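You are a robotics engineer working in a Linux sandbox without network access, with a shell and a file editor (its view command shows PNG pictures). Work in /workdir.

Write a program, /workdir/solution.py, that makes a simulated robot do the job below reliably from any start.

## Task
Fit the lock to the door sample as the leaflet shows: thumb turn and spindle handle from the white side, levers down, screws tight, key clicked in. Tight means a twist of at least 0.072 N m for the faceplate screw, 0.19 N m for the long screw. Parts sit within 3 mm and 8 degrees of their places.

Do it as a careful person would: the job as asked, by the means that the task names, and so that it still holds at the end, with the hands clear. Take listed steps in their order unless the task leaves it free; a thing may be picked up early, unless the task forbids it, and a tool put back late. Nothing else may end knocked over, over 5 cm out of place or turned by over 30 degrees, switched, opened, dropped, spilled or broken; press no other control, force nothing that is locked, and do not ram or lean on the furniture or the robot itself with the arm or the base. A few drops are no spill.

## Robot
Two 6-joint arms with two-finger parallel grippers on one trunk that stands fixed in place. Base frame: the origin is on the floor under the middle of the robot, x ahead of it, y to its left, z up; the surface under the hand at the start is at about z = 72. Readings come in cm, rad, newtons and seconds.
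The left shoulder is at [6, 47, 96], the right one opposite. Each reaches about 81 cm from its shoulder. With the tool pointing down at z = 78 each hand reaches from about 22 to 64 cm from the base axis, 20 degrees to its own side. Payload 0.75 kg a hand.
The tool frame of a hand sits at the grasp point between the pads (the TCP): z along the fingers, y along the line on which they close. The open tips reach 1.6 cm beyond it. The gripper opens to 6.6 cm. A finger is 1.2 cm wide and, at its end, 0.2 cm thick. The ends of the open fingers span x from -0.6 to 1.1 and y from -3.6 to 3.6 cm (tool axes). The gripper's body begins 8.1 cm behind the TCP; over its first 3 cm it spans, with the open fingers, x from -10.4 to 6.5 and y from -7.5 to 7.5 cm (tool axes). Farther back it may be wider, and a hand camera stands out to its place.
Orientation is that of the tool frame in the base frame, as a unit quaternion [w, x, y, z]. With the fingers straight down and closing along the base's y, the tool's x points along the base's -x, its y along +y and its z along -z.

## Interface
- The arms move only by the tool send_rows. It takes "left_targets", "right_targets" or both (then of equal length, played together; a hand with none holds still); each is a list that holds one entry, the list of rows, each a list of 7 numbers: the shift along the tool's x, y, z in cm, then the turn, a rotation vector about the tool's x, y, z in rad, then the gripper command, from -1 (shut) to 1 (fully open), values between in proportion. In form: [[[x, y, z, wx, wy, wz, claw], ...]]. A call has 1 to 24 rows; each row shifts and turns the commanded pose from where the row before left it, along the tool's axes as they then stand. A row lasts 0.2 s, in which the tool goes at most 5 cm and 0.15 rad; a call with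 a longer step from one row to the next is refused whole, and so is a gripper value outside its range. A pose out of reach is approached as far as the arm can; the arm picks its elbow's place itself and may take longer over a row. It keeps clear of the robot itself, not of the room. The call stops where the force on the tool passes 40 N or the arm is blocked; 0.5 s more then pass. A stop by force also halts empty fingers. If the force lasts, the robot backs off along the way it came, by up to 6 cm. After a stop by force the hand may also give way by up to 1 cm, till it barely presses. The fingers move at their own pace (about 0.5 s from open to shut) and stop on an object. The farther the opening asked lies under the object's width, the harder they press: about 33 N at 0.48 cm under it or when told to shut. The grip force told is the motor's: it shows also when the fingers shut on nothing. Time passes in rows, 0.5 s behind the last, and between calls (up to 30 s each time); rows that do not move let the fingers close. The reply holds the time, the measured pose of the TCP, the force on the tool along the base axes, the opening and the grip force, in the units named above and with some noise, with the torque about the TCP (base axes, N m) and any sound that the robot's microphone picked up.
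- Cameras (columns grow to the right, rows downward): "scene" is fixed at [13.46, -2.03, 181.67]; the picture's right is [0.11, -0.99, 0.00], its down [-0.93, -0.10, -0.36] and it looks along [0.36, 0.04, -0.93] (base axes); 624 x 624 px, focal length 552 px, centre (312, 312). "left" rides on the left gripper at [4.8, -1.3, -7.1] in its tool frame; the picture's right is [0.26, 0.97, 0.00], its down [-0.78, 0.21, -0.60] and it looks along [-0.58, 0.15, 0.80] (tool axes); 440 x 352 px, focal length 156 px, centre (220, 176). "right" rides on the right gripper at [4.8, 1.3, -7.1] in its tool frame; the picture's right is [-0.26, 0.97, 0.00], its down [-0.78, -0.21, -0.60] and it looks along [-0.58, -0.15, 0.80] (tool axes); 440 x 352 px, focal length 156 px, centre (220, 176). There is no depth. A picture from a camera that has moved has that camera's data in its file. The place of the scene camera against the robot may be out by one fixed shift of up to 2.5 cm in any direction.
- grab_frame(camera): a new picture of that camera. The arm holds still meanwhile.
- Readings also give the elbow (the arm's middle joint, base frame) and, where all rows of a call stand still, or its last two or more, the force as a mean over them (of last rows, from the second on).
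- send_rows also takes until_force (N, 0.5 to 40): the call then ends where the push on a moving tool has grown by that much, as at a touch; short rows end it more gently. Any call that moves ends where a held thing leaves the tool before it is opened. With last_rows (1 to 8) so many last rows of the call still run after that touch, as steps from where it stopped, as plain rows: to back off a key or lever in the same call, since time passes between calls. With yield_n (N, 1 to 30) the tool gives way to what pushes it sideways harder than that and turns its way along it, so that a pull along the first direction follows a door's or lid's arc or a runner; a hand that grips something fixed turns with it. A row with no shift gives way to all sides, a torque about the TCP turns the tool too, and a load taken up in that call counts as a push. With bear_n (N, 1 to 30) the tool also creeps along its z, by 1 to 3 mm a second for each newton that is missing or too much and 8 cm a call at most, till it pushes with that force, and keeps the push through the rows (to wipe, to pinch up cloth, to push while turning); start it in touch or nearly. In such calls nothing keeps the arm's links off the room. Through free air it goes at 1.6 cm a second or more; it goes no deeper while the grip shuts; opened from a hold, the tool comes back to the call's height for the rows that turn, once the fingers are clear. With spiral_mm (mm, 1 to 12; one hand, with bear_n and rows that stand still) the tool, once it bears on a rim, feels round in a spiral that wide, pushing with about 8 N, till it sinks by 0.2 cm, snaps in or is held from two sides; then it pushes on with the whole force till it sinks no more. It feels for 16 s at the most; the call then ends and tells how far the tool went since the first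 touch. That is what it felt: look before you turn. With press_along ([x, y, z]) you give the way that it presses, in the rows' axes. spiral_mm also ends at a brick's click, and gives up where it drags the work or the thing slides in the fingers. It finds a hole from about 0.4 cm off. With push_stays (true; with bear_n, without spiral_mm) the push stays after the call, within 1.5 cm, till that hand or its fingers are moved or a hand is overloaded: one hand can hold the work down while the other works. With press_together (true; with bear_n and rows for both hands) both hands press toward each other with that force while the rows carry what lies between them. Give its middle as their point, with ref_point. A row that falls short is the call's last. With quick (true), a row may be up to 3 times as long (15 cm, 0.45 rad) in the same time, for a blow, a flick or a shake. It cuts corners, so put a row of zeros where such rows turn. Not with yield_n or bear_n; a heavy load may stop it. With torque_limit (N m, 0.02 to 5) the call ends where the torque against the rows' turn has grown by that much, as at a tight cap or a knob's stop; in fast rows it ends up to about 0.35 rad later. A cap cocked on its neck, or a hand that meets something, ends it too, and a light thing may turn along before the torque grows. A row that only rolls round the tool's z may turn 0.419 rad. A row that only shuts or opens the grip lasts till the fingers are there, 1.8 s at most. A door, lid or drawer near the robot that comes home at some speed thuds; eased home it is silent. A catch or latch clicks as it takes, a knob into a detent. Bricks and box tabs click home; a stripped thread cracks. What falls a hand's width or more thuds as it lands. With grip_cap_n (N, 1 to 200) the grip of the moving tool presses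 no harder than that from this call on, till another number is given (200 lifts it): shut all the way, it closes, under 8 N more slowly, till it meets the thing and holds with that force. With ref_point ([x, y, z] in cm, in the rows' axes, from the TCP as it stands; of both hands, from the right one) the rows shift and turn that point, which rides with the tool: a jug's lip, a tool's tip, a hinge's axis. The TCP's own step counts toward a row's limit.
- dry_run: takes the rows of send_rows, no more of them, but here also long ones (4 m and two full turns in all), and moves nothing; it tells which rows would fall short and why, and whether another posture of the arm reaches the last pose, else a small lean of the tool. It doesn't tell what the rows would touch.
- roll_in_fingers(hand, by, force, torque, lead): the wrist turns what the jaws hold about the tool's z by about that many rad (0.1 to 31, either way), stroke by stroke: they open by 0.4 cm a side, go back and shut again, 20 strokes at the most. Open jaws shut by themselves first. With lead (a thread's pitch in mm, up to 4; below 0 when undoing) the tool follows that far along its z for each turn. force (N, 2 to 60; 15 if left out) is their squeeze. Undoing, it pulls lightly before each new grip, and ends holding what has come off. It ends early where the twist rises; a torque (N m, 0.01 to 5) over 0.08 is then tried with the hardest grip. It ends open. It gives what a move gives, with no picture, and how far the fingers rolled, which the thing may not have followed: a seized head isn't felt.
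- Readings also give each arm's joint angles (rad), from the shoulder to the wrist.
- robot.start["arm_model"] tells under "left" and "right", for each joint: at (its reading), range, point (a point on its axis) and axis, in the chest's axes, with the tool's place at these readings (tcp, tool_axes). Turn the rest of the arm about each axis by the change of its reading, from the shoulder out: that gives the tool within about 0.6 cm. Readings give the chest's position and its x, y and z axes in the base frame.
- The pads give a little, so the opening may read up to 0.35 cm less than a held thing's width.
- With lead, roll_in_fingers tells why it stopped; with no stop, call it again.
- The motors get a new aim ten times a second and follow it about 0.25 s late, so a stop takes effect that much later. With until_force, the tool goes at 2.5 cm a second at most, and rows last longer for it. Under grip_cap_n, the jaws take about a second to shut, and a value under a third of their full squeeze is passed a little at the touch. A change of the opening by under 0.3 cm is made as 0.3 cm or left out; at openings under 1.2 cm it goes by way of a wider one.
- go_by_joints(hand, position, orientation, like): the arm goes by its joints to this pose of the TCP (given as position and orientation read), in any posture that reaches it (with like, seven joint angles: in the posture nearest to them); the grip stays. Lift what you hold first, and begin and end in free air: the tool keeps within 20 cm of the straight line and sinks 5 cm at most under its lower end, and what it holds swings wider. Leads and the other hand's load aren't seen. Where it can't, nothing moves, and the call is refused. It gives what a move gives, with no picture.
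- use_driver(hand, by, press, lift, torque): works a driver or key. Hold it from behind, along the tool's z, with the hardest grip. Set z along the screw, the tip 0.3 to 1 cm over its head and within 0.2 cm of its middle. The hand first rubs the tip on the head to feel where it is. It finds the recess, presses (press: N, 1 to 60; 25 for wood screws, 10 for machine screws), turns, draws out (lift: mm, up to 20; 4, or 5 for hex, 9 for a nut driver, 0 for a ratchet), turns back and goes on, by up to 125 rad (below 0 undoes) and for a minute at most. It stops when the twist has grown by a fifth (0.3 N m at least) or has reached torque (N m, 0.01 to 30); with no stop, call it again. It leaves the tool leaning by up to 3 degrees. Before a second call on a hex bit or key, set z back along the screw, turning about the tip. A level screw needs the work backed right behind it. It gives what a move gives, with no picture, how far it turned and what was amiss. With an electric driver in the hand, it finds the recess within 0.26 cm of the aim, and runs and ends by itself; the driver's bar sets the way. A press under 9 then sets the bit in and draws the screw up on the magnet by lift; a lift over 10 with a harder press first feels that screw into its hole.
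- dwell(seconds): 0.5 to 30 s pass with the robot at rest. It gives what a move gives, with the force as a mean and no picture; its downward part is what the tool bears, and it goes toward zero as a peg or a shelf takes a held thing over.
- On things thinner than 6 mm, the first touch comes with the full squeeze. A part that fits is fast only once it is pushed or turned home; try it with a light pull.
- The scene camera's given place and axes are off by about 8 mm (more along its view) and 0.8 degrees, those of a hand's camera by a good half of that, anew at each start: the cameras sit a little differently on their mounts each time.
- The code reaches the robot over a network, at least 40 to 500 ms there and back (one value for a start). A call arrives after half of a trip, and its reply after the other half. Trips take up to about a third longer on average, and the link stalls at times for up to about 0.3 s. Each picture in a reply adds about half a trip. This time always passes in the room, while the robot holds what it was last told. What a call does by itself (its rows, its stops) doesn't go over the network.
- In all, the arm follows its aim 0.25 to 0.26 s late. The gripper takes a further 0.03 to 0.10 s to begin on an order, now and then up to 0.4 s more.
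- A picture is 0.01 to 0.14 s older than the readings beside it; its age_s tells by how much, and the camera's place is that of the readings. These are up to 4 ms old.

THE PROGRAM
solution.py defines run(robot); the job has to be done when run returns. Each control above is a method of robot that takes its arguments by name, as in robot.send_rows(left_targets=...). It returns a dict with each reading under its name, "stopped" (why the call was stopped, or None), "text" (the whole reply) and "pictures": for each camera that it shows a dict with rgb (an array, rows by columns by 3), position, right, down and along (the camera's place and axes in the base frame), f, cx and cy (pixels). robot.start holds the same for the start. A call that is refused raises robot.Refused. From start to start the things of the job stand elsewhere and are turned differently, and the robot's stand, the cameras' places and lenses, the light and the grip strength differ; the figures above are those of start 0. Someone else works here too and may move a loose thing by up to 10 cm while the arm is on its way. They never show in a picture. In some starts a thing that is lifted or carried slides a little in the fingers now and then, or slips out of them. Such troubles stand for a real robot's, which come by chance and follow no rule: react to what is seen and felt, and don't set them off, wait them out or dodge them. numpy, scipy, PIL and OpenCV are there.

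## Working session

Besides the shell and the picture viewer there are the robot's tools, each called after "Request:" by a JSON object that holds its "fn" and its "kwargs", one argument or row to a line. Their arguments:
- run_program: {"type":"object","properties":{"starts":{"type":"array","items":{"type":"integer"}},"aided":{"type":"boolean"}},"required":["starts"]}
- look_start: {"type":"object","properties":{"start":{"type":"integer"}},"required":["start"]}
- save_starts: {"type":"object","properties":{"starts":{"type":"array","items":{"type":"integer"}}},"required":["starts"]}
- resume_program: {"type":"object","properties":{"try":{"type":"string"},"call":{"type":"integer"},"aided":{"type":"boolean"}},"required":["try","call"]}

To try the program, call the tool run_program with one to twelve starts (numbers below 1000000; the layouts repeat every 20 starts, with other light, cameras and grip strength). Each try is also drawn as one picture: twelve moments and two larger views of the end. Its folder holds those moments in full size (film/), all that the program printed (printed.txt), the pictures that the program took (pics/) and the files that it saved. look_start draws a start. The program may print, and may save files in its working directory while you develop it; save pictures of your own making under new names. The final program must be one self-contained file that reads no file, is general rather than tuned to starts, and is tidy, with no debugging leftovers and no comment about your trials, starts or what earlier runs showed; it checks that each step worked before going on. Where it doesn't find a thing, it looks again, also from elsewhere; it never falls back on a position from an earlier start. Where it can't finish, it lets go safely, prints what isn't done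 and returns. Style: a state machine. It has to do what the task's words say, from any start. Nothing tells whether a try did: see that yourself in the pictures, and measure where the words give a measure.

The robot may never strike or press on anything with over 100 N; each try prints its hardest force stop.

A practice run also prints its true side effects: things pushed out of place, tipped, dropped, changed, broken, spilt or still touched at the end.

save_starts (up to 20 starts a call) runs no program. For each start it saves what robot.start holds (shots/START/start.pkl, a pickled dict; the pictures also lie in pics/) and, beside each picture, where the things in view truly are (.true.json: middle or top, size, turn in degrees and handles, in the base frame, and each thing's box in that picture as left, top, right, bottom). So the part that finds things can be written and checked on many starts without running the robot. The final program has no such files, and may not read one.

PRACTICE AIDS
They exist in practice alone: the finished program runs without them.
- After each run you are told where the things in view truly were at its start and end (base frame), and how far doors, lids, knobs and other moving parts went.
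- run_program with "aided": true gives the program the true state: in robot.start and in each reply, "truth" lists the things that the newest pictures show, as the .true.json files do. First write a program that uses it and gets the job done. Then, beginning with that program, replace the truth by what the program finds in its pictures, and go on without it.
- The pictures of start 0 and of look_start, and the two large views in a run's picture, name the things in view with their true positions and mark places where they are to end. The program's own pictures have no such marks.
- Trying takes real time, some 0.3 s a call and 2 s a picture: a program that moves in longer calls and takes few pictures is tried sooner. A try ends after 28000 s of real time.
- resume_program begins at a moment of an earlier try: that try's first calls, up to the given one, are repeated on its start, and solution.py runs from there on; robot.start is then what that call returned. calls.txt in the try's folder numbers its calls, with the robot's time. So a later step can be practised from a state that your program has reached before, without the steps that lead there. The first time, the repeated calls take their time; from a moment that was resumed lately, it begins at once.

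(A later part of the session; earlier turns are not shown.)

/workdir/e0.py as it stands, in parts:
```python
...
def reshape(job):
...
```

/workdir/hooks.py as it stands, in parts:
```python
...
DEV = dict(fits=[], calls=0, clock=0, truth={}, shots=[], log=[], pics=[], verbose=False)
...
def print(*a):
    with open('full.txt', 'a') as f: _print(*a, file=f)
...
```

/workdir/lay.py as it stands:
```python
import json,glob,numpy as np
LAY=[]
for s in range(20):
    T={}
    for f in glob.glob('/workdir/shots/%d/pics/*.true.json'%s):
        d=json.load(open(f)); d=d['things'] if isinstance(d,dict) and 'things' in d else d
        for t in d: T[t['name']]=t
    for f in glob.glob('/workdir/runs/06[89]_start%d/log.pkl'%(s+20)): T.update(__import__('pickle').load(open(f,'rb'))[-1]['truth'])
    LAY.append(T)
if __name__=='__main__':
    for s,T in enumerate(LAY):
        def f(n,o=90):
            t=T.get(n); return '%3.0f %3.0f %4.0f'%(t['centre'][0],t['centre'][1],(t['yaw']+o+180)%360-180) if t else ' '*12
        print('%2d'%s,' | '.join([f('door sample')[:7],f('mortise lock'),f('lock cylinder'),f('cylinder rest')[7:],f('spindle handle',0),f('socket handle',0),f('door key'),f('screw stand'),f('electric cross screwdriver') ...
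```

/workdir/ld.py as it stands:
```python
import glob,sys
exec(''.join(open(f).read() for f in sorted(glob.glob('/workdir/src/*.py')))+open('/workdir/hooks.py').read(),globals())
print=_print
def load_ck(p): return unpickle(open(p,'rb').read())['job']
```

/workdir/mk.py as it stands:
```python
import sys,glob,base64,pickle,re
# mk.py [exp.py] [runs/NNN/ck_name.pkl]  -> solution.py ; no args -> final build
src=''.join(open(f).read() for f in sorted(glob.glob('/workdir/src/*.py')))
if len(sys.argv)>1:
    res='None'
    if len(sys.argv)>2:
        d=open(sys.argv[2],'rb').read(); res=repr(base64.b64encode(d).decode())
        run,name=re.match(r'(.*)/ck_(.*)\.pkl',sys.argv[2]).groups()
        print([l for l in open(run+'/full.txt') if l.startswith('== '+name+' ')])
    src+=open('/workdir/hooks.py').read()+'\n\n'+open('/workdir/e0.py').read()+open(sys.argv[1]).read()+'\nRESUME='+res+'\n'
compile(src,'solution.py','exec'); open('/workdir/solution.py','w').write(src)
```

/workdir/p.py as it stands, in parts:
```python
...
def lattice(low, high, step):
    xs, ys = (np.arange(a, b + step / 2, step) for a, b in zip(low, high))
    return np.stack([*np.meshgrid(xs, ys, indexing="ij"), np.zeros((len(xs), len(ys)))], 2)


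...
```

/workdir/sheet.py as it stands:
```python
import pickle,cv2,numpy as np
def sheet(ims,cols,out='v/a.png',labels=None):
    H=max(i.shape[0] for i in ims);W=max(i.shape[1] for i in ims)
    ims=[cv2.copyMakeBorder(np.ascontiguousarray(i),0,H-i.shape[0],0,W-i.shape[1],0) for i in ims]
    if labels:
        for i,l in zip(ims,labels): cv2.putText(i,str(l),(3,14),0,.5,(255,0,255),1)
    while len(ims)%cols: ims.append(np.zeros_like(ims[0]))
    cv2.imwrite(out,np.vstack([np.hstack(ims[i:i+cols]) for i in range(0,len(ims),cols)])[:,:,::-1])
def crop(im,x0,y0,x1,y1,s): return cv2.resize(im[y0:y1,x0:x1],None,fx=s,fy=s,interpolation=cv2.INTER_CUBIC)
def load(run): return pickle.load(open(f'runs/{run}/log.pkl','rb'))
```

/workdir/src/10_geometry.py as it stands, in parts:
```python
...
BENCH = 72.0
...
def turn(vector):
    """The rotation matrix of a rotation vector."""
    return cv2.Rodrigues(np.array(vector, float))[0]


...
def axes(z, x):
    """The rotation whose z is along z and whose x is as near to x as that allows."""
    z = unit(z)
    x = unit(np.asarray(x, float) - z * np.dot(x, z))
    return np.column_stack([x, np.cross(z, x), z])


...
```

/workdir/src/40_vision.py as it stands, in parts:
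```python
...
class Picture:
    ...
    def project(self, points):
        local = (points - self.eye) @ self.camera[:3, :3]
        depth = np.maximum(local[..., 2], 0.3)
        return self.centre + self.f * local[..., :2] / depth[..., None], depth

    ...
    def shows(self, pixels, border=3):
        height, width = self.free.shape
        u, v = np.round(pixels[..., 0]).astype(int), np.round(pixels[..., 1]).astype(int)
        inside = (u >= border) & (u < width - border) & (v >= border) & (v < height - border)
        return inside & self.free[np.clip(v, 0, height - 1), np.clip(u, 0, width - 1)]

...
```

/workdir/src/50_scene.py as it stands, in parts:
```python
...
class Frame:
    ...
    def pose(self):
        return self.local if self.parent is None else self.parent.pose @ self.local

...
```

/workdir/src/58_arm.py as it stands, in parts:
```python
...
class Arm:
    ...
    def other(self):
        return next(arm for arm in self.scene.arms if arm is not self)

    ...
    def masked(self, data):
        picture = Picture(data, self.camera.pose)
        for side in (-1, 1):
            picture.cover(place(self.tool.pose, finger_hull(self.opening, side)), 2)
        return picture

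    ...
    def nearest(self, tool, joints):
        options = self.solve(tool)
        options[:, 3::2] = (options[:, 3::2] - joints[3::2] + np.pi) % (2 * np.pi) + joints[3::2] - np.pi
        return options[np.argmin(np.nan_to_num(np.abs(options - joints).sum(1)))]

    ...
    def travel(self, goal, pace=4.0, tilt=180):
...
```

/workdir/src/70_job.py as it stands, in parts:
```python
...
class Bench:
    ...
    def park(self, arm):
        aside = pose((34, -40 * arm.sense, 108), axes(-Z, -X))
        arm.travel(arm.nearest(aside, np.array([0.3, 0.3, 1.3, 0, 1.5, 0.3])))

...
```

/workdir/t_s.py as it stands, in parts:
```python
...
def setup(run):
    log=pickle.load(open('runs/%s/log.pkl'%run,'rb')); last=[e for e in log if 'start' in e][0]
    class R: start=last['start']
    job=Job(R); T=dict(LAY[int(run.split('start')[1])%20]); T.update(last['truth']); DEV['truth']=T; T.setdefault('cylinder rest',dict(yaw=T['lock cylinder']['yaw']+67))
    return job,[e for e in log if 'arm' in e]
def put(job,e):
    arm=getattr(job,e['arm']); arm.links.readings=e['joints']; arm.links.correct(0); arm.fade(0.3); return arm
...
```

View /workdir/v/a.png

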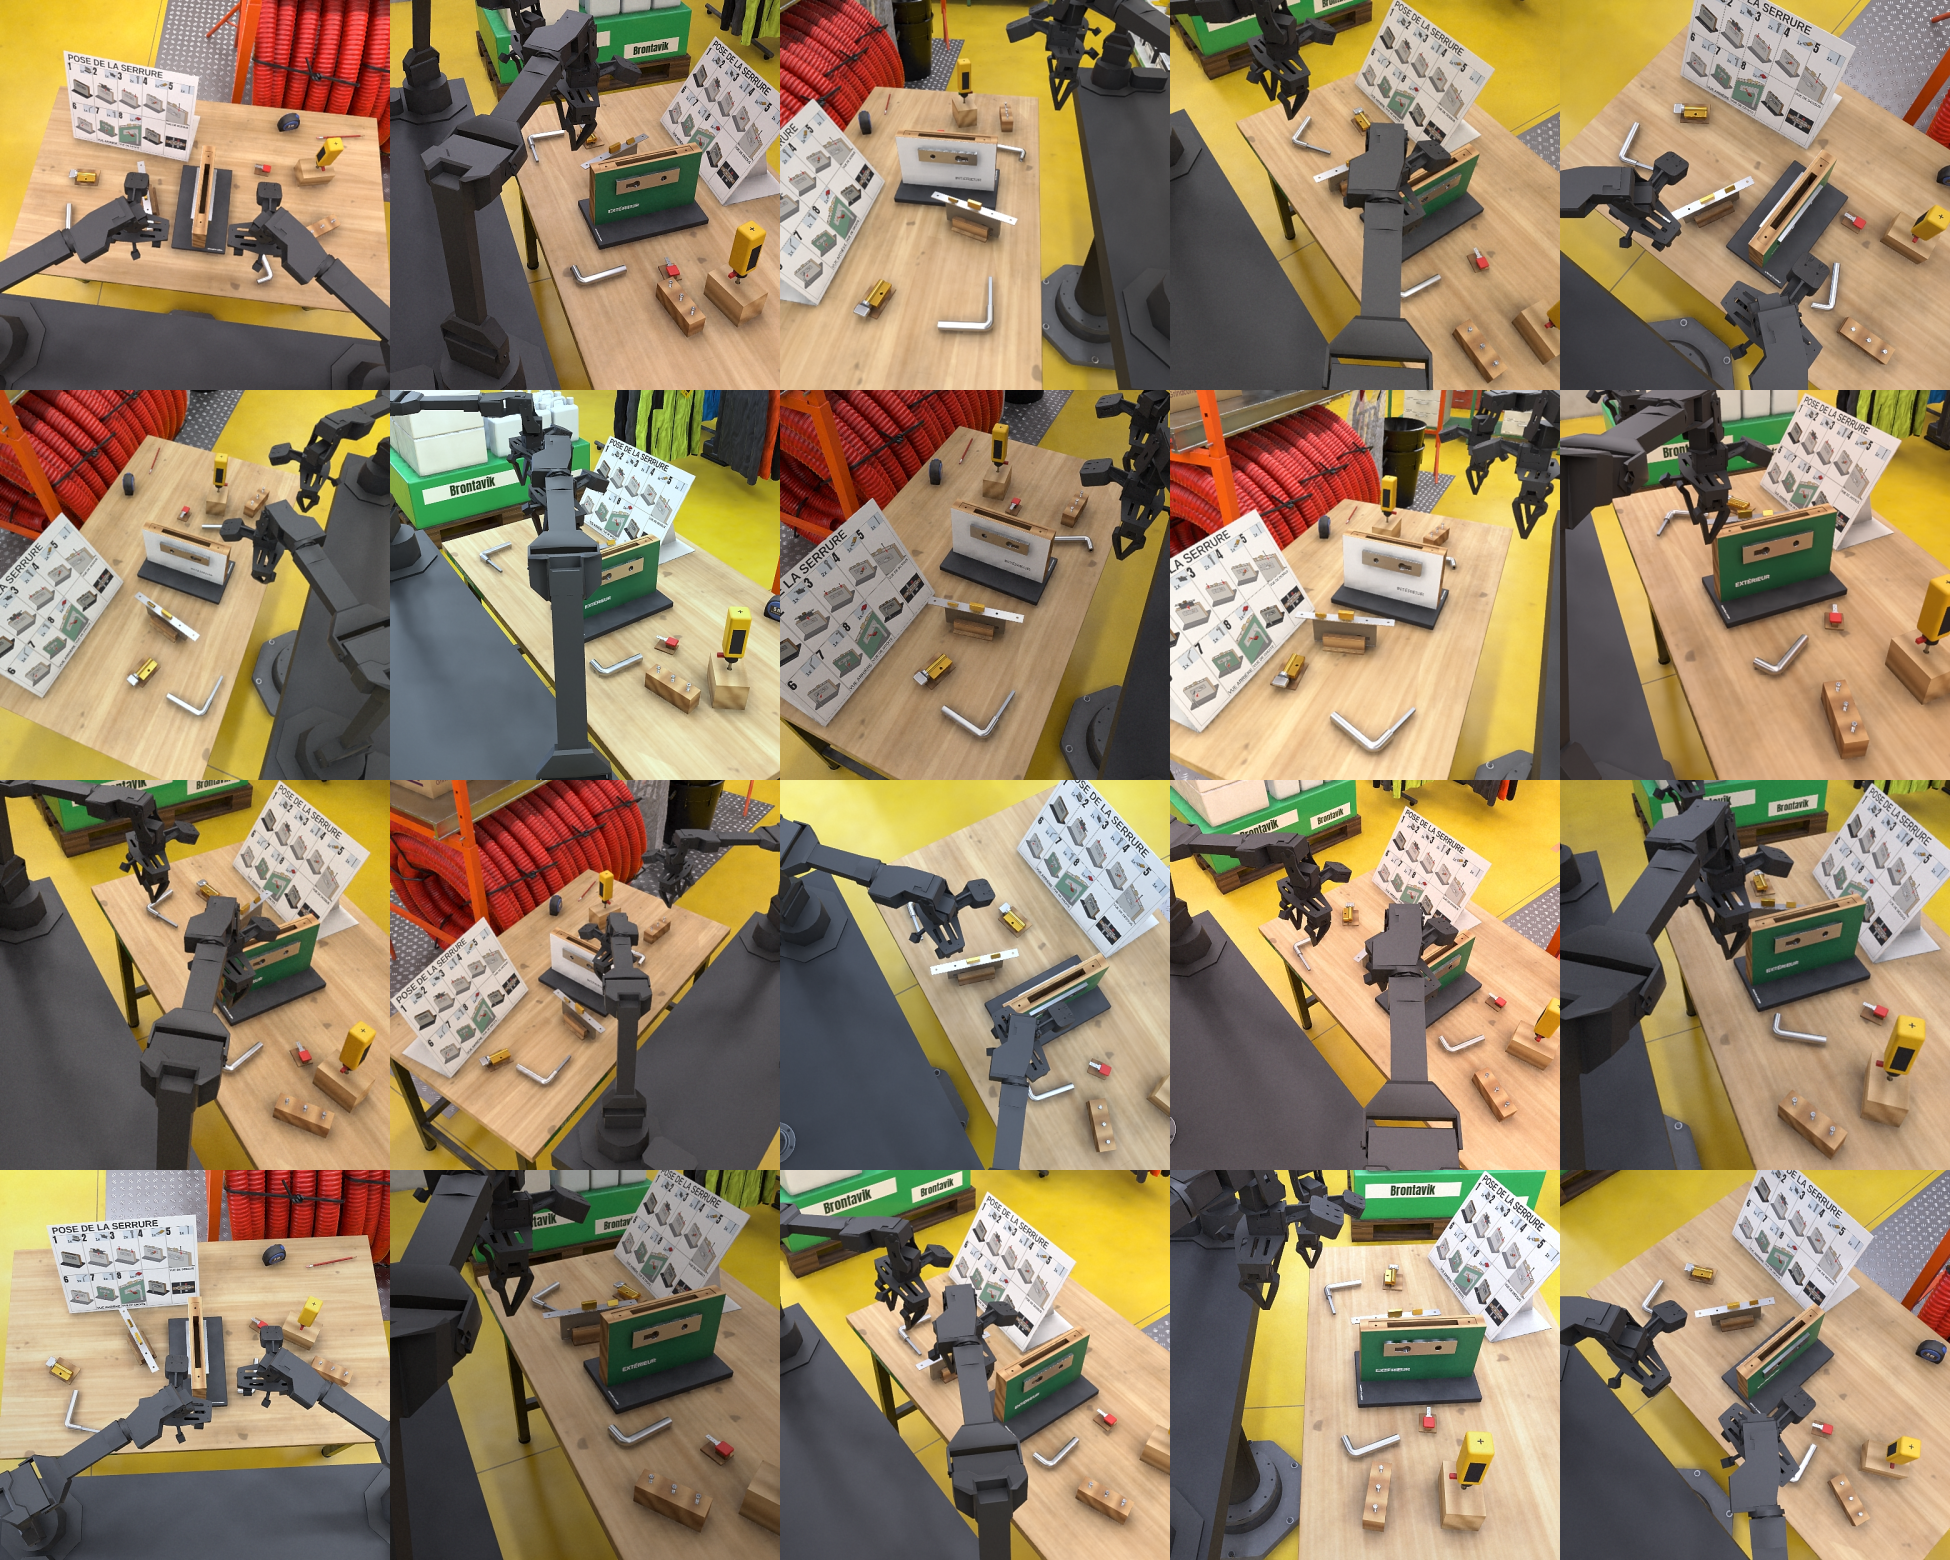

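View /workdir/v/b.png

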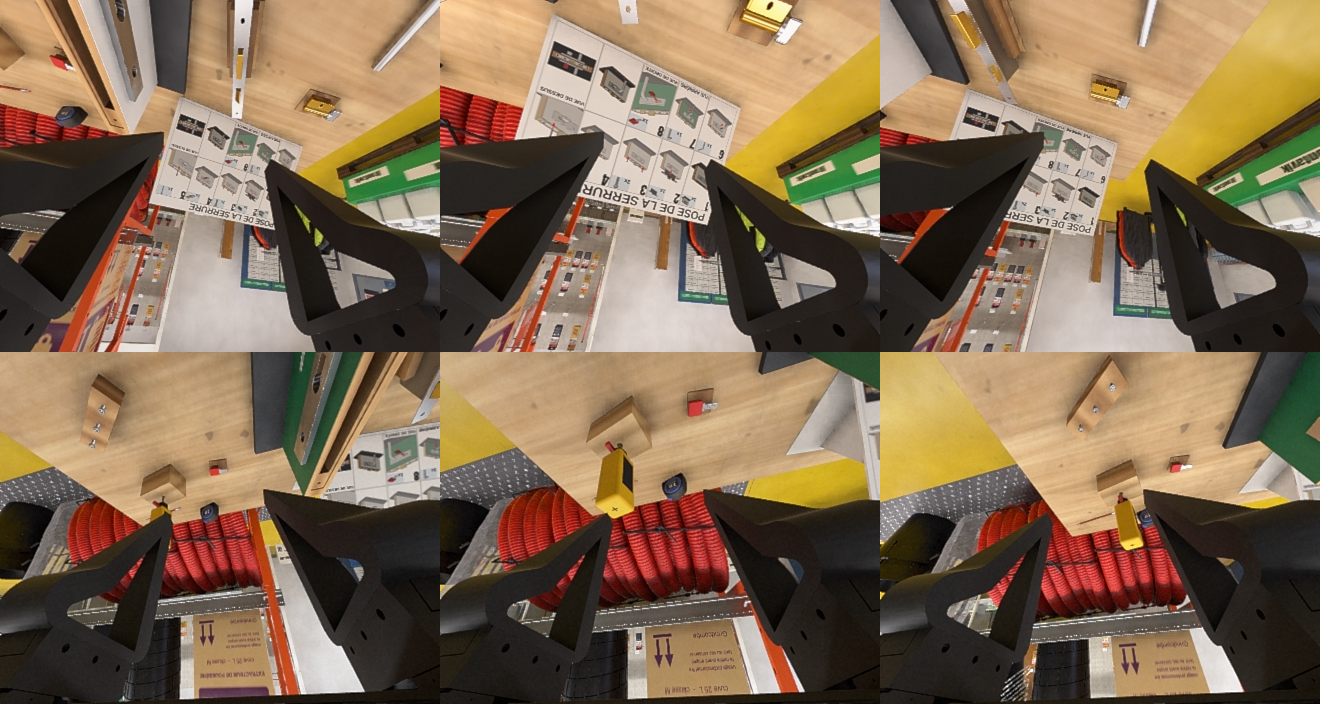

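```bash
cd /workdir && python3 -c "
import pickle,cv2,numpy as np
log=pickle.load(open('runs/069_start24/log.pkl','rb'))
ims=[np.asarray(e['reply']['pictures'][e['arm']]['rgb'],np.uint8) for e in log if 'arm' in e]
for e in log:
    if 'arm' in e: p=e['reply']['pictures'][e['arm']]; print(np.round(p['position']),np.round(p['along'],2),e['joints'].round(2))
from sheet import *
sheet(ims,len(ims)//2,'v/b.png')
"
```

```text
[ 31.  17. 113.] [ 0.58  0.15 -0.8 ] [ 0.77  0.19  1.34 -0.    1.6   0.77]
[ 51.  26. 110.] [ 0.78  0.15 -0.61] [ 0.4   0.56  0.82 -0.1   1.5   0.4 ]
[ 33.  39. 112.] [ 0.59  0.15 -0.8 ] [ 0.21 -0.12  1.74  0.    1.52  0.21]
[ 31. -17. 113.] [ 0.59 -0.15 -0.8 ] [ 0.77  0.18  1.35 -0.    1.59  0.77]
[ 51. -26. 110.] [ 0.78 -0.15 -0.61] [ 0.4   0.57  0.8  -0.1   1.51  0.4 ]
[ 33. -39. 112.] [ 0.59 -0.15 -0.8 ] [ 0.21 -0.12  1.74  0.    1.52  0.21]
```

View /workdir/v/b.png

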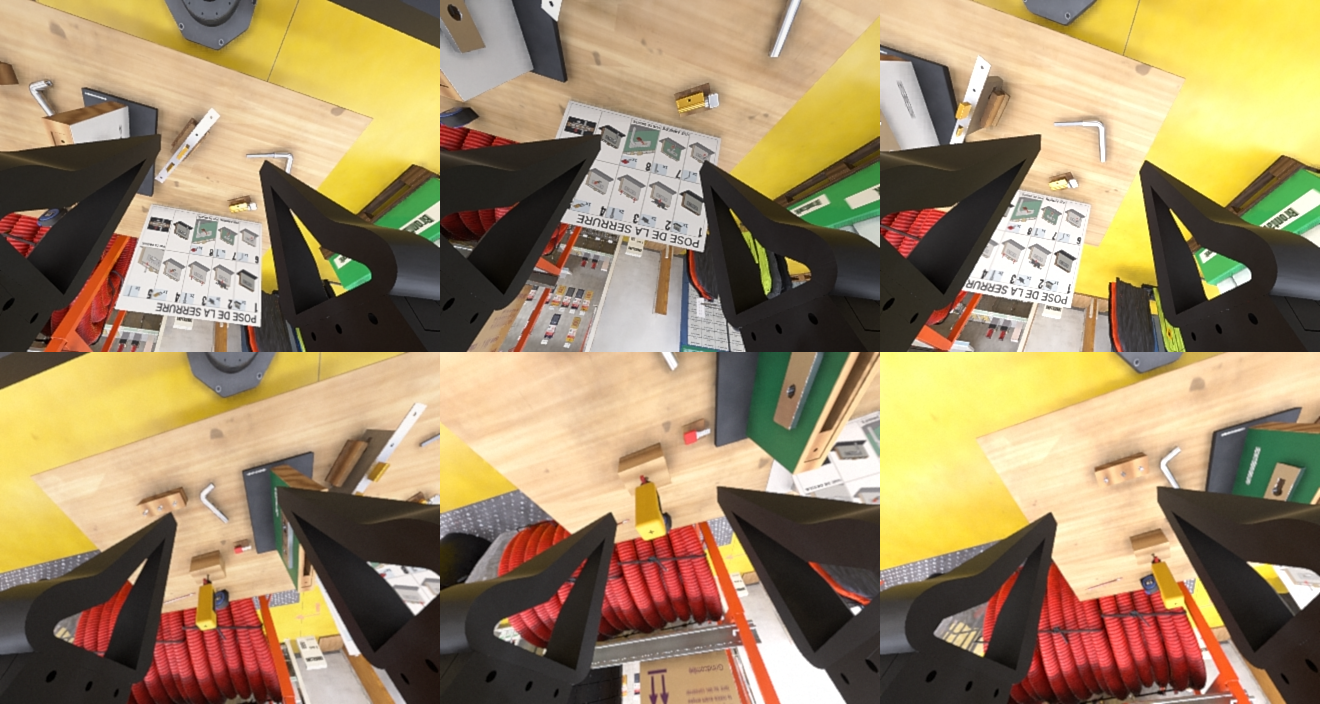

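```bash
cd /workdir && cat > e2.py <<'EOF'
def develop(job):
    for arm in job.scene.arms:
        for x, y, lean, yaw in ((36, 20, 0.3, 0.6), (39, 38, 0.15, 0.1), (55, 36, 0.2, 0.1), (55, 19, 0.2, 0.1), (42, 16, 0.15, 0.1)):
            R = turn(Z * yaw * arm.sense) @ axes((lean, 0, -1), -X)
            arm.travel(arm.nearest(pose((x, -y * arm.sense, 103), R), arm.joints))
            r = job.robot.grab_frame(camera=arm.name)
            DEV['log'].append(dict(arm=arm.name, reply={k: v for k, v in r.items() if k != 'text'}, joints=arm.joints, opening=arm.opening, other=arm.other.joints))
        job.park(arm)
    r = job.robot.grab_frame(camera='scene')
    DEV['log'].append(dict(start=job.robot.start, truth=dict(DEV['truth']), scene=r['pictures']['scene']))
EOF
python3 mk.py e2.py; (OMP_NUM_THREADS=1 python3 t_s.py 069_start24 069_start25 069_start26 069_start27 069_start28 069_start29 > o1.txt 2>&1 &)
```

```text
(no output)
```

Request:
{"fn": "run_program", "kwargs": {
  "starts": [60,61,62,63,64,65,66,67,68,69],
  "aided": true
}}

```text
start 60: the program ran to its end; ended at 39 s after 23 calls; force stops 0; side effects: none; picture: runs/077_start60/film.png
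truly, at the start (base frame, cm): mortise lock middle [51.9, 18.2, 77.5], turned -72.0 degrees; lock cylinder middle [58.0, 41.4, 74.5], turned -154.0 degrees; spindle handle middle [43.4, 37.2, 72.9], turned 12.0 degrees; socket handle middle [35.9, -19.5, 72.9], turned 26.0 degrees; door key middle [68.4, -18.6, 74.4], turned -98.0 degrees; door sample middle [52.0, 0.0, 81.2], turned -90.0 degrees; lock holder middle [51.9, 18.2, 74.0], turned -72.0 degrees; screw stand middle [49.0, -37.5, 74.2], turned -57.0 degrees; electric cross screwdriver middle [68.3, -35.5, 87.9], turned -77.0 degrees; way bar (green end pushed in: it drives in; red: o middle [67.8, -35.6, 82.8], slid to 0.5 (shut -0.5, open 0.5); key rest middle [68.3, -18.7, 73.0], turned -98.0 degrees; tool block middle [68.4, -35.5, 75.5], turned -77.0 degrees
truly, at the end (base frame, cm): mortise lock middle [51.9, 18.2, 77.5], turned -72.0 degrees; lock cylinder middle [58.0, 41.4, 74.5], turned -154.0 degrees; spindle handle middle [43.4, 37.2, 72.9], turned 12.0 degrees; socket handle middle [35.9, -19.5, 72.9], turned 26.0 degrees; door key middle [68.4, -18.6, 74.4], turned -98.0 degrees; screw stand middle [49.0, -37.5, 74.2], turned -57.0 degrees; electric cross screwdriver middle [68.3, -35.5, 87.9], turned -77.0 degrees; way bar (green end pushed in: it drives in; red: o middle [67.8, -35.6, 82.8], slid to 0.5 (shut -0.5, open 0.5); cylinder rest middle [58.5, 40.4, 73.0], turned -87.0 degrees; lock holder middle [51.9, 18.2, 74.0], turned -72.0 degrees
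truly, parts that move: way bar (green end pushed in: it drives in; red: o slides from -5 (shut) to 5 (open) mm: 5 at the start, 5 to 5 on the way, 5 at the end

start 61: the program ran to its end; ended at 44 s after 23 calls; force stops 0; side effects: none; picture: runs/077_start61/film.png
truly, at the start (base frame, cm): mortise lock middle [51.2, 12.8, 77.5], turned -69.0 degrees; lock cylinder middle [49.5, 31.5, 74.5], turned -153.0 degrees; spindle handle middle [37.1, 30.6, 72.9], turned -2.0 degrees; socket handle middle [35.1, -19.9, 72.9], turned 4.0 degrees; door key middle [50.5, -25.0, 74.4], turned -93.0 degrees; faceplate screw middle [47.1, -31.7, 76.8], turned -81.0 degrees; faceplate screw middle [47.7, -35.7, 76.8], turned -81.0 degrees; long screw middle [48.3, -39.7, 75.4], turned -81.0 degrees; lock holder middle [51.2, 12.8, 74.0], turned -69.0 degrees; door sample middle [52.0, -5.0, 81.2], turned -90.0 degrees; cylinder rest middle [50.0, 30.6, 73.0], turned -86.0 degrees; key rest middle [50.5, -25.2, 73.0], turned -93.0 degrees; electric cross screwdriver middle [59.7, -37.1, 87.9], turned -76.0 degrees; screw stand middle [47.7, -35.7, 74.2], turned -81.0 degrees; way bar (green end pushed in: it drives in; red: o middle [59.2, -37.2, 82.8], slid to 0.5 (shut -0.5, open 0.5); electric cross screwdriver shaft middle [59.7, -37.0, 77.5], turned to -0.0 degrees (shut 0.0, open 360.0)
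truly, at the end (base frame, cm): mortise lock middle [51.2, 12.8, 77.5], turned -69.0 degrees; lock cylinder middle [49.5, 31.5, 74.5], turned -153.0 degrees; spindle handle middle [37.1, 30.6, 72.9], turned -2.0 degrees; socket handle middle [35.1, -19.9, 72.9], turned 4.0 degrees; door key middle [50.5, -25.0, 74.4], turned -93.0 degrees; faceplate screw middle [47.1, -31.7, 76.8], turned -81.0 degrees; faceplate screw middle [47.7, -35.7, 76.8], turned -81.0 degrees; long screw middle [48.3, -39.7, 75.4], turned -81.0 degrees; electric cross screwdriver middle [59.7, -37.1, 87.9], turned -76.0 degrees; way bar (green end pushed in: it drives in; red: o middle [59.2, -37.2, 82.8], slid to 0.5 (shut -0.5, open 0.5); screw stand middle [47.7, -35.7, 74.2], turned -81.0 degrees; cylinder rest middle [50.0, 30.6, 73.0], turned -86.0 degrees; electric cross screwdriver shaft middle [59.7, -37.0, 77.5], turned to -0.0 degrees (shut 0.0, open 360.0); tool block middle [59.8, -37.0, 75.5], turned -76.0 degrees; key rest middle [50.5, -25.2, 73.0], turned -93.0 degrees
truly, parts that move: way bar (green end pushed in: it drives in; red: o slides from -5 (shut) to 5 (open) mm: 5 at the start, 5 to 5 on the way, 5 at the end; electric cross screwdriver shaft turns from 0 (shut) to 360 (open) degrees: -0 at the start, -0 to -0 on the way, -0 at the end

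start 62: the program ran to its end; ended at 44 s after 23 calls; force stops 0; side effects: none; picture: runs/077_start62/film.png
truly, at the start (base frame, cm): mortise lock middle [48.0, 20.5, 77.5], turned -108.0 degrees; lock cylinder middle [66.7, 45.1, 74.5], turned -172.0 degrees; spindle handle middle [46.3, 42.5, 72.9], turned 5.0 degrees; socket handle middle [40.4, -14.0, 72.9], turned -10.0 degrees; door key middle [64.3, -18.7, 74.4], turned -83.0 degrees; faceplate screw middle [41.8, -29.1, 76.8], turned -82.0 degrees; faceplate screw middle [42.4, -33.1, 76.8], turned -82.0 degrees; long screw middle [43.0, -37.0, 75.4], turned -82.0 degrees; lock holder middle [48.0, 20.5, 74.0], turned -108.0 degrees; door sample middle [57.0, 5.0, 81.2], turned -90.0 degrees; electric cross screwdriver middle [57.9, -33.7, 87.9], turned -68.0 degrees; screw stand middle [42.4, -33.1, 74.2], turned -82.0 degrees; way bar (green end pushed in: it drives in; red: o middle [57.5, -33.9, 82.8], slid to 0.5 (shut -0.5, open 0.5); key rest middle [64.3, -18.9, 73.0], turned -83.0 degrees; tool block middle [58.0, -33.6, 75.5], turned -68.0 degrees
truly, at the end (base frame, cm): mortise lock middle [48.0, 20.5, 77.5], turned -108.0 degrees; lock cylinder middle [66.7, 45.1, 74.5], turned -172.0 degrees; spindle handle middle [46.3, 42.5, 72.9], turned 5.0 degrees; socket handle middle [40.4, -14.0, 72.9], turned -10.0 degrees; door key middle [64.3, -18.7, 74.4], turned -83.0 degrees; faceplate screw middle [41.8, -29.1, 76.8], turned -82.0 degrees; faceplate screw middle [42.4, -33.1, 76.8], turned -82.0 degrees; long screw middle [43.0, -37.0, 75.4], turned -82.0 degrees; electric cross screwdriver middle [57.9, -33.7, 87.9], turned -68.0 degrees; screw stand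 middle [42.4, -33.1, 74.2], turned -82.0 degrees; tool block middle [58.0, -33.6, 75.5], turned -68.0 degrees; lock holder middle [48.0, 20.5, 74.0], turned -108.0 degrees
truly, parts that move: way bar (green end pushed in: it drives in; red: o slides from -5 (shut) to 5 (open) mm: 5 at the start, 5 to 5 on the way, 5 at the end

start 63: the program ran to its end; ended at 37 s after 23 calls; force stops 0; side effects: none; picture: runs/077_start63/film.png
truly, at the start (base frame, cm): mortise lock middle [48.0, 19.2, 77.5], turned -95.0 degrees; lock cylinder middle [62.9, 37.3, 74.5], turned -163.0 degrees; spindle handle middle [48.1, 39.8, 72.9], turned 34.0 degrees; socket handle middle [43.3, -14.2, 72.9], turned -6.0 degrees; door key middle [59.9, -18.6, 74.4], turned -107.0 degrees; faceplate screw middle [44.6, -30.6, 76.8], turned -93.0 degrees; faceplate screw middle [44.4, -34.6, 76.8], turned -93.0 degrees; long screw middle [44.3, -38.6, 75.4], turned -93.0 degrees; lock holder middle [48.0, 19.2, 74.0], turned -95.0 degrees; door sample middle [57.0, 0.0, 81.2], turned -90.0 degrees; screw stand middle [44.4, -34.6, 74.2], turned -93.0 degrees; electric cross screwdriver middle [58.6, -39.6, 87.9], turned -96.0 degrees; way bar (green end pushed in: it drives in; red: o middle [58.2, -39.5, 82.8], slid to 0.5 (shut -0.5, open 0.5); key rest middle [59.9, -18.7, 73.0], turned -107.0 degrees; cylinder rest middle [63.2, 36.3, 73.0], turned -96.0 degrees
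truly, at the end (base frame, cm): mortise lock middle [48.0, 19.2, 77.5], turned -95.0 degrees; lock cylinder middle [62.9, 37.3, 74.5], turned -163.0 degrees; spindle handle middle [48.1, 39.8, 72.9], turned 34.0 degrees; socket handle middle [43.3, -14.2, 72.9], turned -6.0 degrees; door key middle [59.9, -18.6, 74.4], turned -107.0 degrees; electric cross screwdriver middle [58.6, -39.6, 87.9], turned -96.0 degrees; way bar (green end pushed in: it drives in; red: o middle [58.2, -39.5, 82.8], slid to 0.5 (shut -0.5, open 0.5); screw stand middle [44.4, -34.6, 74.2], turned -93.0 degrees; tool block middle [58.7, -39.6, 75.5], turned -96.0 degrees; lock holder middle [48.0, 19.2, 74.0], turned -95.0 degrees
truly, parts that move: way bar (green end pushed in: it drives in; red: o slides from -5 (shut) to 5 (open) mm: 5 at the start, 5 to 5 on the way, 5 at the end; electric cross screwdriver shaft turns from 0 (shut) to 360 (open) degrees: -0 at the start, -0 to -0 on the way, -0 at the end

start 64: the program ran to its end; ended at 40 s after 23 calls; force stops 0; side effects: none; picture: runs/077_start64/film.png
truly, at the start (base frame, cm): mortise lock middle [48.1, 12.3, 77.5], turned -116.0 degrees; lock cylinder middle [65.7, 34.1, 74.5], turned -122.0 degrees; spindle handle middle [50.6, 36.4, 72.9], turned 19.0 degrees; socket handle middle [49.7, -21.6, 72.9], turned 27.0 degrees; door key middle [67.1, -17.9, 74.4], turned -87.0 degrees; faceplate screw middle [44.6, -31.4, 76.8], turned -88.0 degrees; faceplate screw middle [44.7, -35.4, 76.8], turned -88.0 degrees; long screw middle [44.8, -39.4, 75.4], turned -88.0 degrees; lock holder middle [48.1, 12.3, 74.0], turned -116.0 degrees; door sample middle [57.0, -5.0, 81.2], turned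 -90.0 degrees; screw stand middle [44.7, -35.4, 74.2], turned -88.0 degrees
truly, at the end (base frame, cm): mortise lock middle [48.1, 12.3, 77.5], turned -116.0 degrees; lock cylinder middle [65.7, 34.1, 74.5], turned -122.0 degrees; spindle handle middle [50.6, 36.4, 72.9], turned 19.0 degrees; socket handle middle [49.7, -21.6, 72.9], turned 27.0 degrees; door key middle [67.1, -17.9, 74.4], turned -87.0 degrees; faceplate screw middle [44.6, -31.4, 76.8], turned -88.0 degrees; faceplate screw middle [44.7, -35.4, 76.8], turned -88.0 degrees; long screw middle [44.8, -39.4, 75.4], turned -88.0 degrees; screw stand middle [44.7, -35.4, 74.2], turned -88.0 degrees; electric cross screwdriver middle [70.8, -31.0, 87.9], turned -86.0 degrees
truly, parts that move: way bar (green end pushed in: it drives in; red: o slides from -5 (shut) to 5 (open) mm: 5 at the start, 5 to 5 on the way, 5 at the end; electric cross screwdriver shaft turns from 0 (shut) to 360 (open) degrees: -0 at the start, -0 to -0 on the way, -0 at the end

start 65: the program ran to its end; ended at 37 s after 23 calls; force stops 0; side effects: none; picture: runs/077_start65/film.png
truly, at the start (base frame, cm): mortise lock middle [54.8, 26.2, 77.5], turned -106.0 degrees; lock cylinder middle [55.3, 42.5, 74.5], turned -175.0 degrees; spindle handle middle [39.7, 40.7, 72.9], turned -7.0 degrees; socket handle middle [52.7, -14.6, 72.9], turned 21.0 degrees; door key middle [67.0, -17.1, 74.4], turned -93.0 degrees; faceplate screw middle [44.6, -28.0, 76.8], turned -104.0 degrees; electric cross screwdriver middle [57.4, -27.1, 87.9], turned -79.0 degrees; screw stand middle [43.7, -31.9, 74.2], turned -104.0 degrees; door sample middle [57.0, 5.0, 81.2], turned -90.0 degrees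; lock holder middle [54.8, 26.2, 74.0], turned -106.0 degrees
truly, at the end (base frame, cm): mortise lock middle [54.8, 26.2, 77.5], turned -106.0 degrees; lock cylinder middle [55.3, 42.5, 74.5], turned -175.0 degrees; spindle handle middle [39.7, 40.7, 72.9], turned -7.0 degrees; socket handle middle [52.7, -14.6, 72.9], turned 21.0 degrees; door key middle [67.0, -17.1, 74.4], turned -93.0 degrees; electric cross screwdriver middle [57.4, -27.1, 87.9], turned -79.0 degrees; screw stand middle [43.7, -31.9, 74.2], turned -104.0 degrees; electric cross screwdriver shaft middle [57.5, -27.1, 77.5], turned to -0.0 degrees (shut 0.0, open 360.0); cylinder rest middle [55.4, 41.4, 73.0], turned -108.0 degrees; lock holder middle [54.8, 26.2, 74.0], turned -106.0 degrees; tool block middle [57.6, -27.1, 75.5], turned -79.0 degrees
truly, parts that move: electric cross screwdriver shaft turns from 0 (shut) to 360 (open) degrees: -0 at the start, -0 to -0 on the way, -0 at the end; way bar (green end pushed in: it drives in; red: o slides from -5 (shut) to 5 (open) mm: 5 at the start, 5 to 5 on the way, 5 at the end

start 66: the program ran to its end; ended at 44 s after 23 calls; force stops 0; side effects: none; picture: runs/077_start66/film.png
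truly, at the start (base frame, cm): mortise lock middle [58.0, 28.2, 77.5], turned -99.0 degrees; lock cylinder middle [62.0, 42.2, 74.5], turned -146.0 degrees; spindle handle middle [37.9, 49.0, 72.9], turned 7.0 degrees; socket handle middle [40.4, -8.7, 72.9], turned 0.0 degrees; door key middle [54.3, -10.3, 74.4], turned -63.0 degrees; faceplate screw middle [44.0, -19.6, 76.8], turned -76.0 degrees; faceplate screw middle [45.0, -23.5, 76.8], turned -76.0 degrees; long screw middle [45.9, -27.4, 75.4], turned -76.0 degrees; screw stand middle [45.0, -23.5, 74.2], turned -76.0 degrees; electric cross screwdriver middle [55.9, -29.0, 87.9], turned -126.0 degrees; door sample middle [52.0, 10.0, 81.2], turned -90.0 degrees; lock holder middle [58.0, 28.2, 74.0], turned -99.0 degrees; key rest middle [54.4, -10.4, 73.0], turned -63.0 degrees; way bar (green end pushed in: it drives in; red: o middle [55.5, -28.7, 82.8], slid to 0.5 (shut -0.5, open 0.5); cylinder rest middle [62.6, 41.3, 73.0], turned -79.0 degrees; tool block middle [56.0, -29.0, 75.5], turned -126.0 degrees
truly, at the end (base frame, cm): mortise lock middle [58.0, 28.2, 77.5], turned -99.0 degrees; lock cylinder middle [62.0, 42.2, 74.5], turned -146.0 degrees; spindle handle middle [37.9, 49.0, 72.9], turned 7.0 degrees; socket handle middle [40.4, -8.7, 72.9], turned 0.0 degrees; door key middle [54.3, -10.3, 74.4], turned -63.0 degrees; faceplate screw middle [44.0, -19.6, 76.8], turned -76.0 degrees; electric cross screwdriver middle [55.9, -29.0, 87.9], turned -126.0 degrees; way bar (green end pushed in: it drives in; red: o middle [55.5, -28.7, 82.8], slid to 0.5 (shut -0.5, open 0.5); screw stand middle [45.0, -23.5, 74.2], turned -76.0 degrees; tool block middle [56.0, -29.0, 75.5],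 turned -126.0 degrees; lock holder middle [58.0, 28.2, 74.0], turned -99.0 degrees
truly, parts that move: way bar (green end pushed in: it drives in; red: o slides from -5 (shut) to 5 (open) mm: 5 at the start, 5 to 5 on the way, 5 at the end

start 67: the program ran to its end; ended at 37 s after 23 calls; force stops 0; side effects: none; picture: runs/077_start67/film.png
truly, at the start (base frame, cm): mortise lock middle [54.2, 16.2, 77.5], turned -78.0 degrees; lock cylinder middle [57.5, 32.1, 74.5], turned -174.0 degrees; spindle handle middle [44.7, 33.9, 72.9], turned -8.0 degrees; socket handle middle [40.8, -21.8, 72.9], turned 27.0 degrees; door key middle [62.3, -28.9, 74.4], turned -91.0 degrees; faceplate screw middle [44.7, -31.1, 76.8], turned -94.0 degrees; faceplate screw middle [44.4, -35.0, 76.8], turned -94.0 degrees; long screw middle [44.1, -39.0, 75.4], turned -94.0 degrees; door sample middle [57.0, -5.0, 81.2], turned -90.0 degrees; screw stand middle [44.4, -35.0, 74.2], turned -94.0 degrees; lock holder middle [54.2, 16.2, 74.0], turned -78.0 degrees; key rest middle [62.3, -29.1, 73.0], turned -91.0 degrees
truly, at the end (base frame, cm): mortise lock middle [54.2, 16.2, 77.5], turned -78.0 degrees; lock cylinder middle [57.5, 32.1, 74.5], turned -174.0 degrees; spindle handle middle [44.7, 33.9, 72.9], turned -8.0 degrees; socket handle middle [40.8, -21.8, 72.9], turned 27.0 degrees; door key middle [62.3, -28.9, 74.4], turned -91.0 degrees; faceplate screw middle [44.7, -31.1, 76.8], turned -94.0 degrees; faceplate screw middle [44.4, -35.0, 76.8], turned -94.0 degrees; long screw middle [44.1, -39.0, 75.4], turned -94.0 degrees; screw stand middle [44.4, -35.0, 74.2], turned -94.0 degrees; electric cross screwdriver middle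 [71.2, -36.1, 87.9], turned -81.0 degrees; cylinder rest middle [57.6, 31.0, 73.0], turned -107.0 degrees
truly, parts that move: way bar (green end pushed in: it drives in; red: o slides from -5 (shut) to 5 (open) mm: 5 at the start, 5 to 5 on the way, 5 at the end

start 68: the program ran to its end; ended at 41 s after 23 calls; force stops 0; side effects: none; picture: runs/077_start68/film.png
truly, at the start (base frame, cm): mortise lock middle [60.7, 16.6, 77.5], turned -74.0 degrees; lock cylinder middle [67.3, 31.0, 74.5], turned -149.0 degrees; spindle handle middle [46.4, 33.2, 72.9], turned -20.0 degrees; socket handle middle [49.7, -28.2, 72.9], turned 20.0 degrees; door key middle [55.2, -18.8, 74.4], turned -80.0 degrees; door sample middle [57.0, -5.0, 81.2], turned -90.0 degrees; lock holder middle [60.7, 16.6, 74.0], turned -74.0 degrees; key rest middle [55.3, -18.9, 73.0], turned -80.0 degrees
truly, at the end (base frame, cm): mortise lock middle [60.7, 16.6, 77.5], turned -74.0 degrees; lock cylinder middle [67.3, 31.0, 74.5], turned -149.0 degrees; spindle handle middle [46.4, 33.2, 72.9], turned -20.0 degrees; socket handle middle [49.7, -28.2, 72.9], turned 20.0 degrees; screw stand middle [53.7, -41.4, 74.2], turned -103.0 degrees; electric cross screwdriver middle [70.2, -37.1, 87.9], turned -90.0 degrees; way bar (green end pushed in: it drives in; red: o middle [69.7, -37.1, 82.8], slid to 0.5 (shut -0.5, open 0.5)
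truly, parts that move: way bar (green end pushed in: it drives in; red: o slides from -5 (shut) to 5 (open) mm: 5 at the start, 5 to 5 on the way, 5 at the end

start 69: the program ran to its end; ended at 41 s after 23 calls; force stops 0; side effects: none; picture: runs/077_start69/film.png
truly, at the start (base frame, cm): mortise lock middle [53.4, 19.5, 77.5], turned -100.0 degrees; lock cylinder middle [57.4, 38.4, 74.5], turned -123.0 degrees; spindle handle middle [40.6, 34.6, 72.9], turned -32.0 degrees; socket handle middle [44.9, -19.2, 72.9], turned 33.0 degrees; door key middle [59.3, -14.9, 74.4], turned -119.0 degrees; faceplate screw middle [48.2, -33.7, 76.8], turned -104.0 degrees; faceplate screw middle [47.3, -37.6, 76.8], turned -104.0 degrees; long screw middle [46.3, -41.5, 75.4], turned -104.0 degrees; door sample middle [52.0, 0.0, 81.2], turned -90.0 degrees; key rest middle [59.2, -15.0, 73.0], turned -119.0 degrees; lock holder middle [53.4, 19.5, 74.0], turned -100.0 degrees; screw stand middle [47.3, -37.6, 74.2], turned -104.0 degrees; electric cross screwdriver middle [65.7, -34.1, 87.9], turned -88.0 degrees; way bar (green end pushed in: it drives in; red: o middle [65.2, -34.1, 82.8], slid to 0.5 (shut -0.5, open 0.5); electric cross screwdriver shaft middle [65.7, -34.1, 77.5], turned to -0.0 degrees (shut 0.0, open 360.0)
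truly, at the end (base frame, cm): mortise lock middle [53.4, 19.5, 77.5], turned -100.0 degrees; lock cylinder middle [57.4, 38.4, 74.5], turned -123.0 degrees; spindle handle middle [40.6, 34.6, 72.9], turned -32.0 degrees; socket handle middle [44.9, -19.2, 72.9], turned 33.0 degrees; faceplate screw middle [48.2, -33.7, 76.8], turned -104.0 degrees; faceplate screw middle [47.3, -37.6, 76.8], turned -104.0 degrees; long screw middle [46.3, -41.5, 75.4], turned -104.0 degrees; screw stand middle [47.3, -37.6, 74.2], turned -104.0 degrees; electric cross screwdriver middle [65.7, -34.1, 87.9], turned -88.0 degrees; way bar (green end pushed in: it drives in; red: o middle [65.2, -34.1, 82.8], slid to 0.5 (shut -0.5, open 0.5); cylinder rest middle [58.3, 37.8, 73.0], turned -56.0 degrees; lock holder middle [53.4, 19.5, 74.0], turned -100.0 degrees; electric cross screwdriver shaft middle [65.7, -34.1, 77.5], turned to -0.0 degrees (shut 0.0, open 360.0)
truly, parts that move: way bar (green end pushed in: it drives in; red: o slides from -5 (shut) to 5 (open) mm: 5 at the start, 5 to 5 on the way, 5 at the end; electric cross screwdriver shaft turns from 0 (shut) to 360 (open) degrees: -0 at the start, -0 to -0 on the way, -0 at the end
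```

```bash
cd /workdir && cat o1.txt; python3 -c "
import pickle,cv2,numpy as np
log=pickle.load(open('runs/077_start61/log.pkl','rb'))
ims=[cv2.resize(np.asarray(e['reply']['pictures'][e['arm']]['rgb'],np.uint8),None,fx=.8,fy=.8,interpolation=cv2.INTER_AREA) for e in log if 'arm' in e]
from sheet import *
sheet(ims,len(ims)//2,'v/b.png')
"
```

```text
start24 0.10/0.09 n n n n n n 16.0 |lea 0.34/0.33 30.3 95 |dri 0.14/0.12 50.8 79 |loc 0.15/0.14 2.9 2 |sta 0.28/0.25 43.4 88 |cyl 0.20/0.15 2.2 1 |key 0.28/0.19 1.3 0 |spi 0.20/0.19 2.4 4 |soc 0.19/0.17 59.2 180 87s
```

View /workdir/v/b.png

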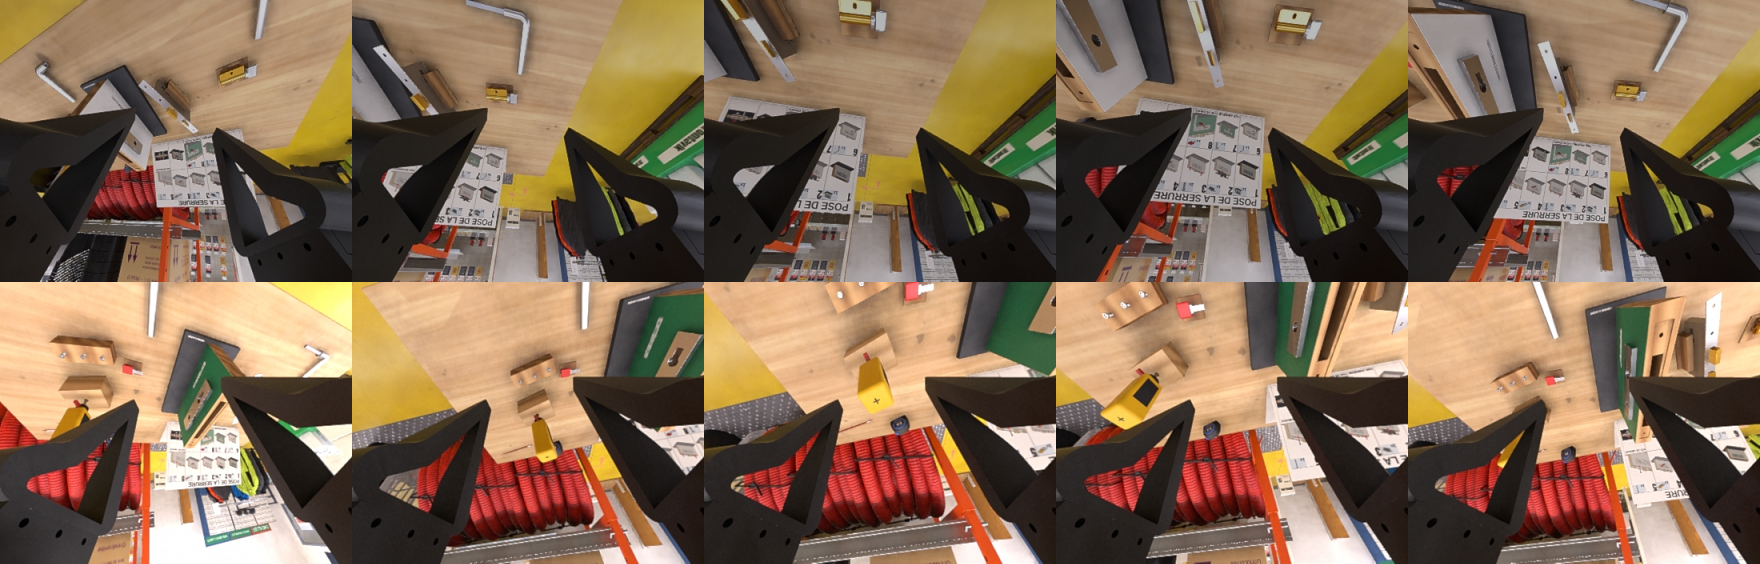

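```bash
cd /workdir && pkill -f t_s.py; cat o1.txt | cut -c1-250; cat > t_c.py <<'EOF'
from t_s import *
from sheet import *
ims=[]
def ramp(v,a,b): return np.clip((v-a)/(b-a),0,1)
for s,k in ((60,0),(61,5),(62,4),(63,9),(64,0),(65,5),(66,1),(67,6),(68,4),(69,5)):
    job,E=setup('077_start%d'%s); e=E[k]; arm=put(job,e); p=arm.masked(e['reply']['pictures'][arm.name])
    L=np.log(cv2.GaussianBlur(p.rgb,(0,0),.7)+10); cast=np.median(L[~p.free],0)
    px=p.project(lattice((40,-45),(65,45),2).reshape(-1,3)+BENCH*Z)[0]; px=px[p.shows(px)].astype(int); wood=np.median(L[px[:,1],px[:,0]],0)
    print(s,cast[0]-cast[[2,1]],np.exp(cast).round(),wood[0]-wood[[2,1]],np.exp(wood).round())
    r,g,b=np.moveaxis(L,2,0); c1,c2,l=r-b,r-g,g-wood[1]; w1=wood[0]-wood[2]
    red=ramp(c2,.4,.6); green=ramp(c2,-.15,-.4); yellow=ramp(g-b,.6,.9)*(1-red)*(1-green); plain=ramp(c1,w1-.14,w1-.3)*(1-green)
    dark=plain*ramp(l,-.5,-.8); grey=plain-dark; woodm=np.clip(1-red-green-yellow-plain,0,1)
    im=sum(m[...,None]*np.array(c) for m,c in ((red,(255,0,0)),(green,(0,200,0)),(yellow,(255,255,0)),(dark,(0,0,200)),(grey,(255,255,255)),(woodm,(110,70,30))))
    im[~p.free]=0; ims+=[p.rgb.astype(np.uint8)[:260],np.clip(im,0,255).astype(np.uint8)[:260]]
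sheet(ims,4)
EOF
python3 t_c.py
```

```text
start24 0.10/0.09 n n n n n n 16.0 |lea 0.34/0.33 30.3 95 |dri 0.14/0.12 50.8 79 |loc 0.15/0.14 2.9 2 |sta 0.28/0.25 43.4 88 |cyl 0.20/0.15 2.2 1 |key 0.28/0.19 1.3 0 |spi 0.20/0.19 2.4 4 |soc 0.19/0.17 59.2 180 87s
60 [0.04 0.02] [52. 51. 50.] [0.26 0.09] [217. 199. 167.]
61 [0.2  0.11] [70. 63. 57.] [0.53 0.26] [211. 163. 125.]
62 [0.08 0.04] [59. 57. 55.] [0.42 0.18] [228. 191. 149.]
63 [0.21 0.12] [52. 46. 42.] [0.49 0.22] [208. 167. 127.]
64 [0.07 0.03] [47. 45. 43.] [0.34 0.13] [199. 175. 142.]
65 [0.13 0.06] [56. 53. 49.] [0.35 0.16] [194. 164. 137.]
66 [0.13 0.06] [51. 48. 45.] [0.24 0.12] [207. 183. 162.]
67 [0.23 0.12] [56. 50. 44.] [0.49 0.22] [228. 184. 139.]
68 [0.22 0.1 ] [59. 53. 47.] [0.37 0.14] [253. 220. 174.]
69 [0.24 0.13] [58. 51. 45.] [0.49 0.21] [189. 153. 115.]
```

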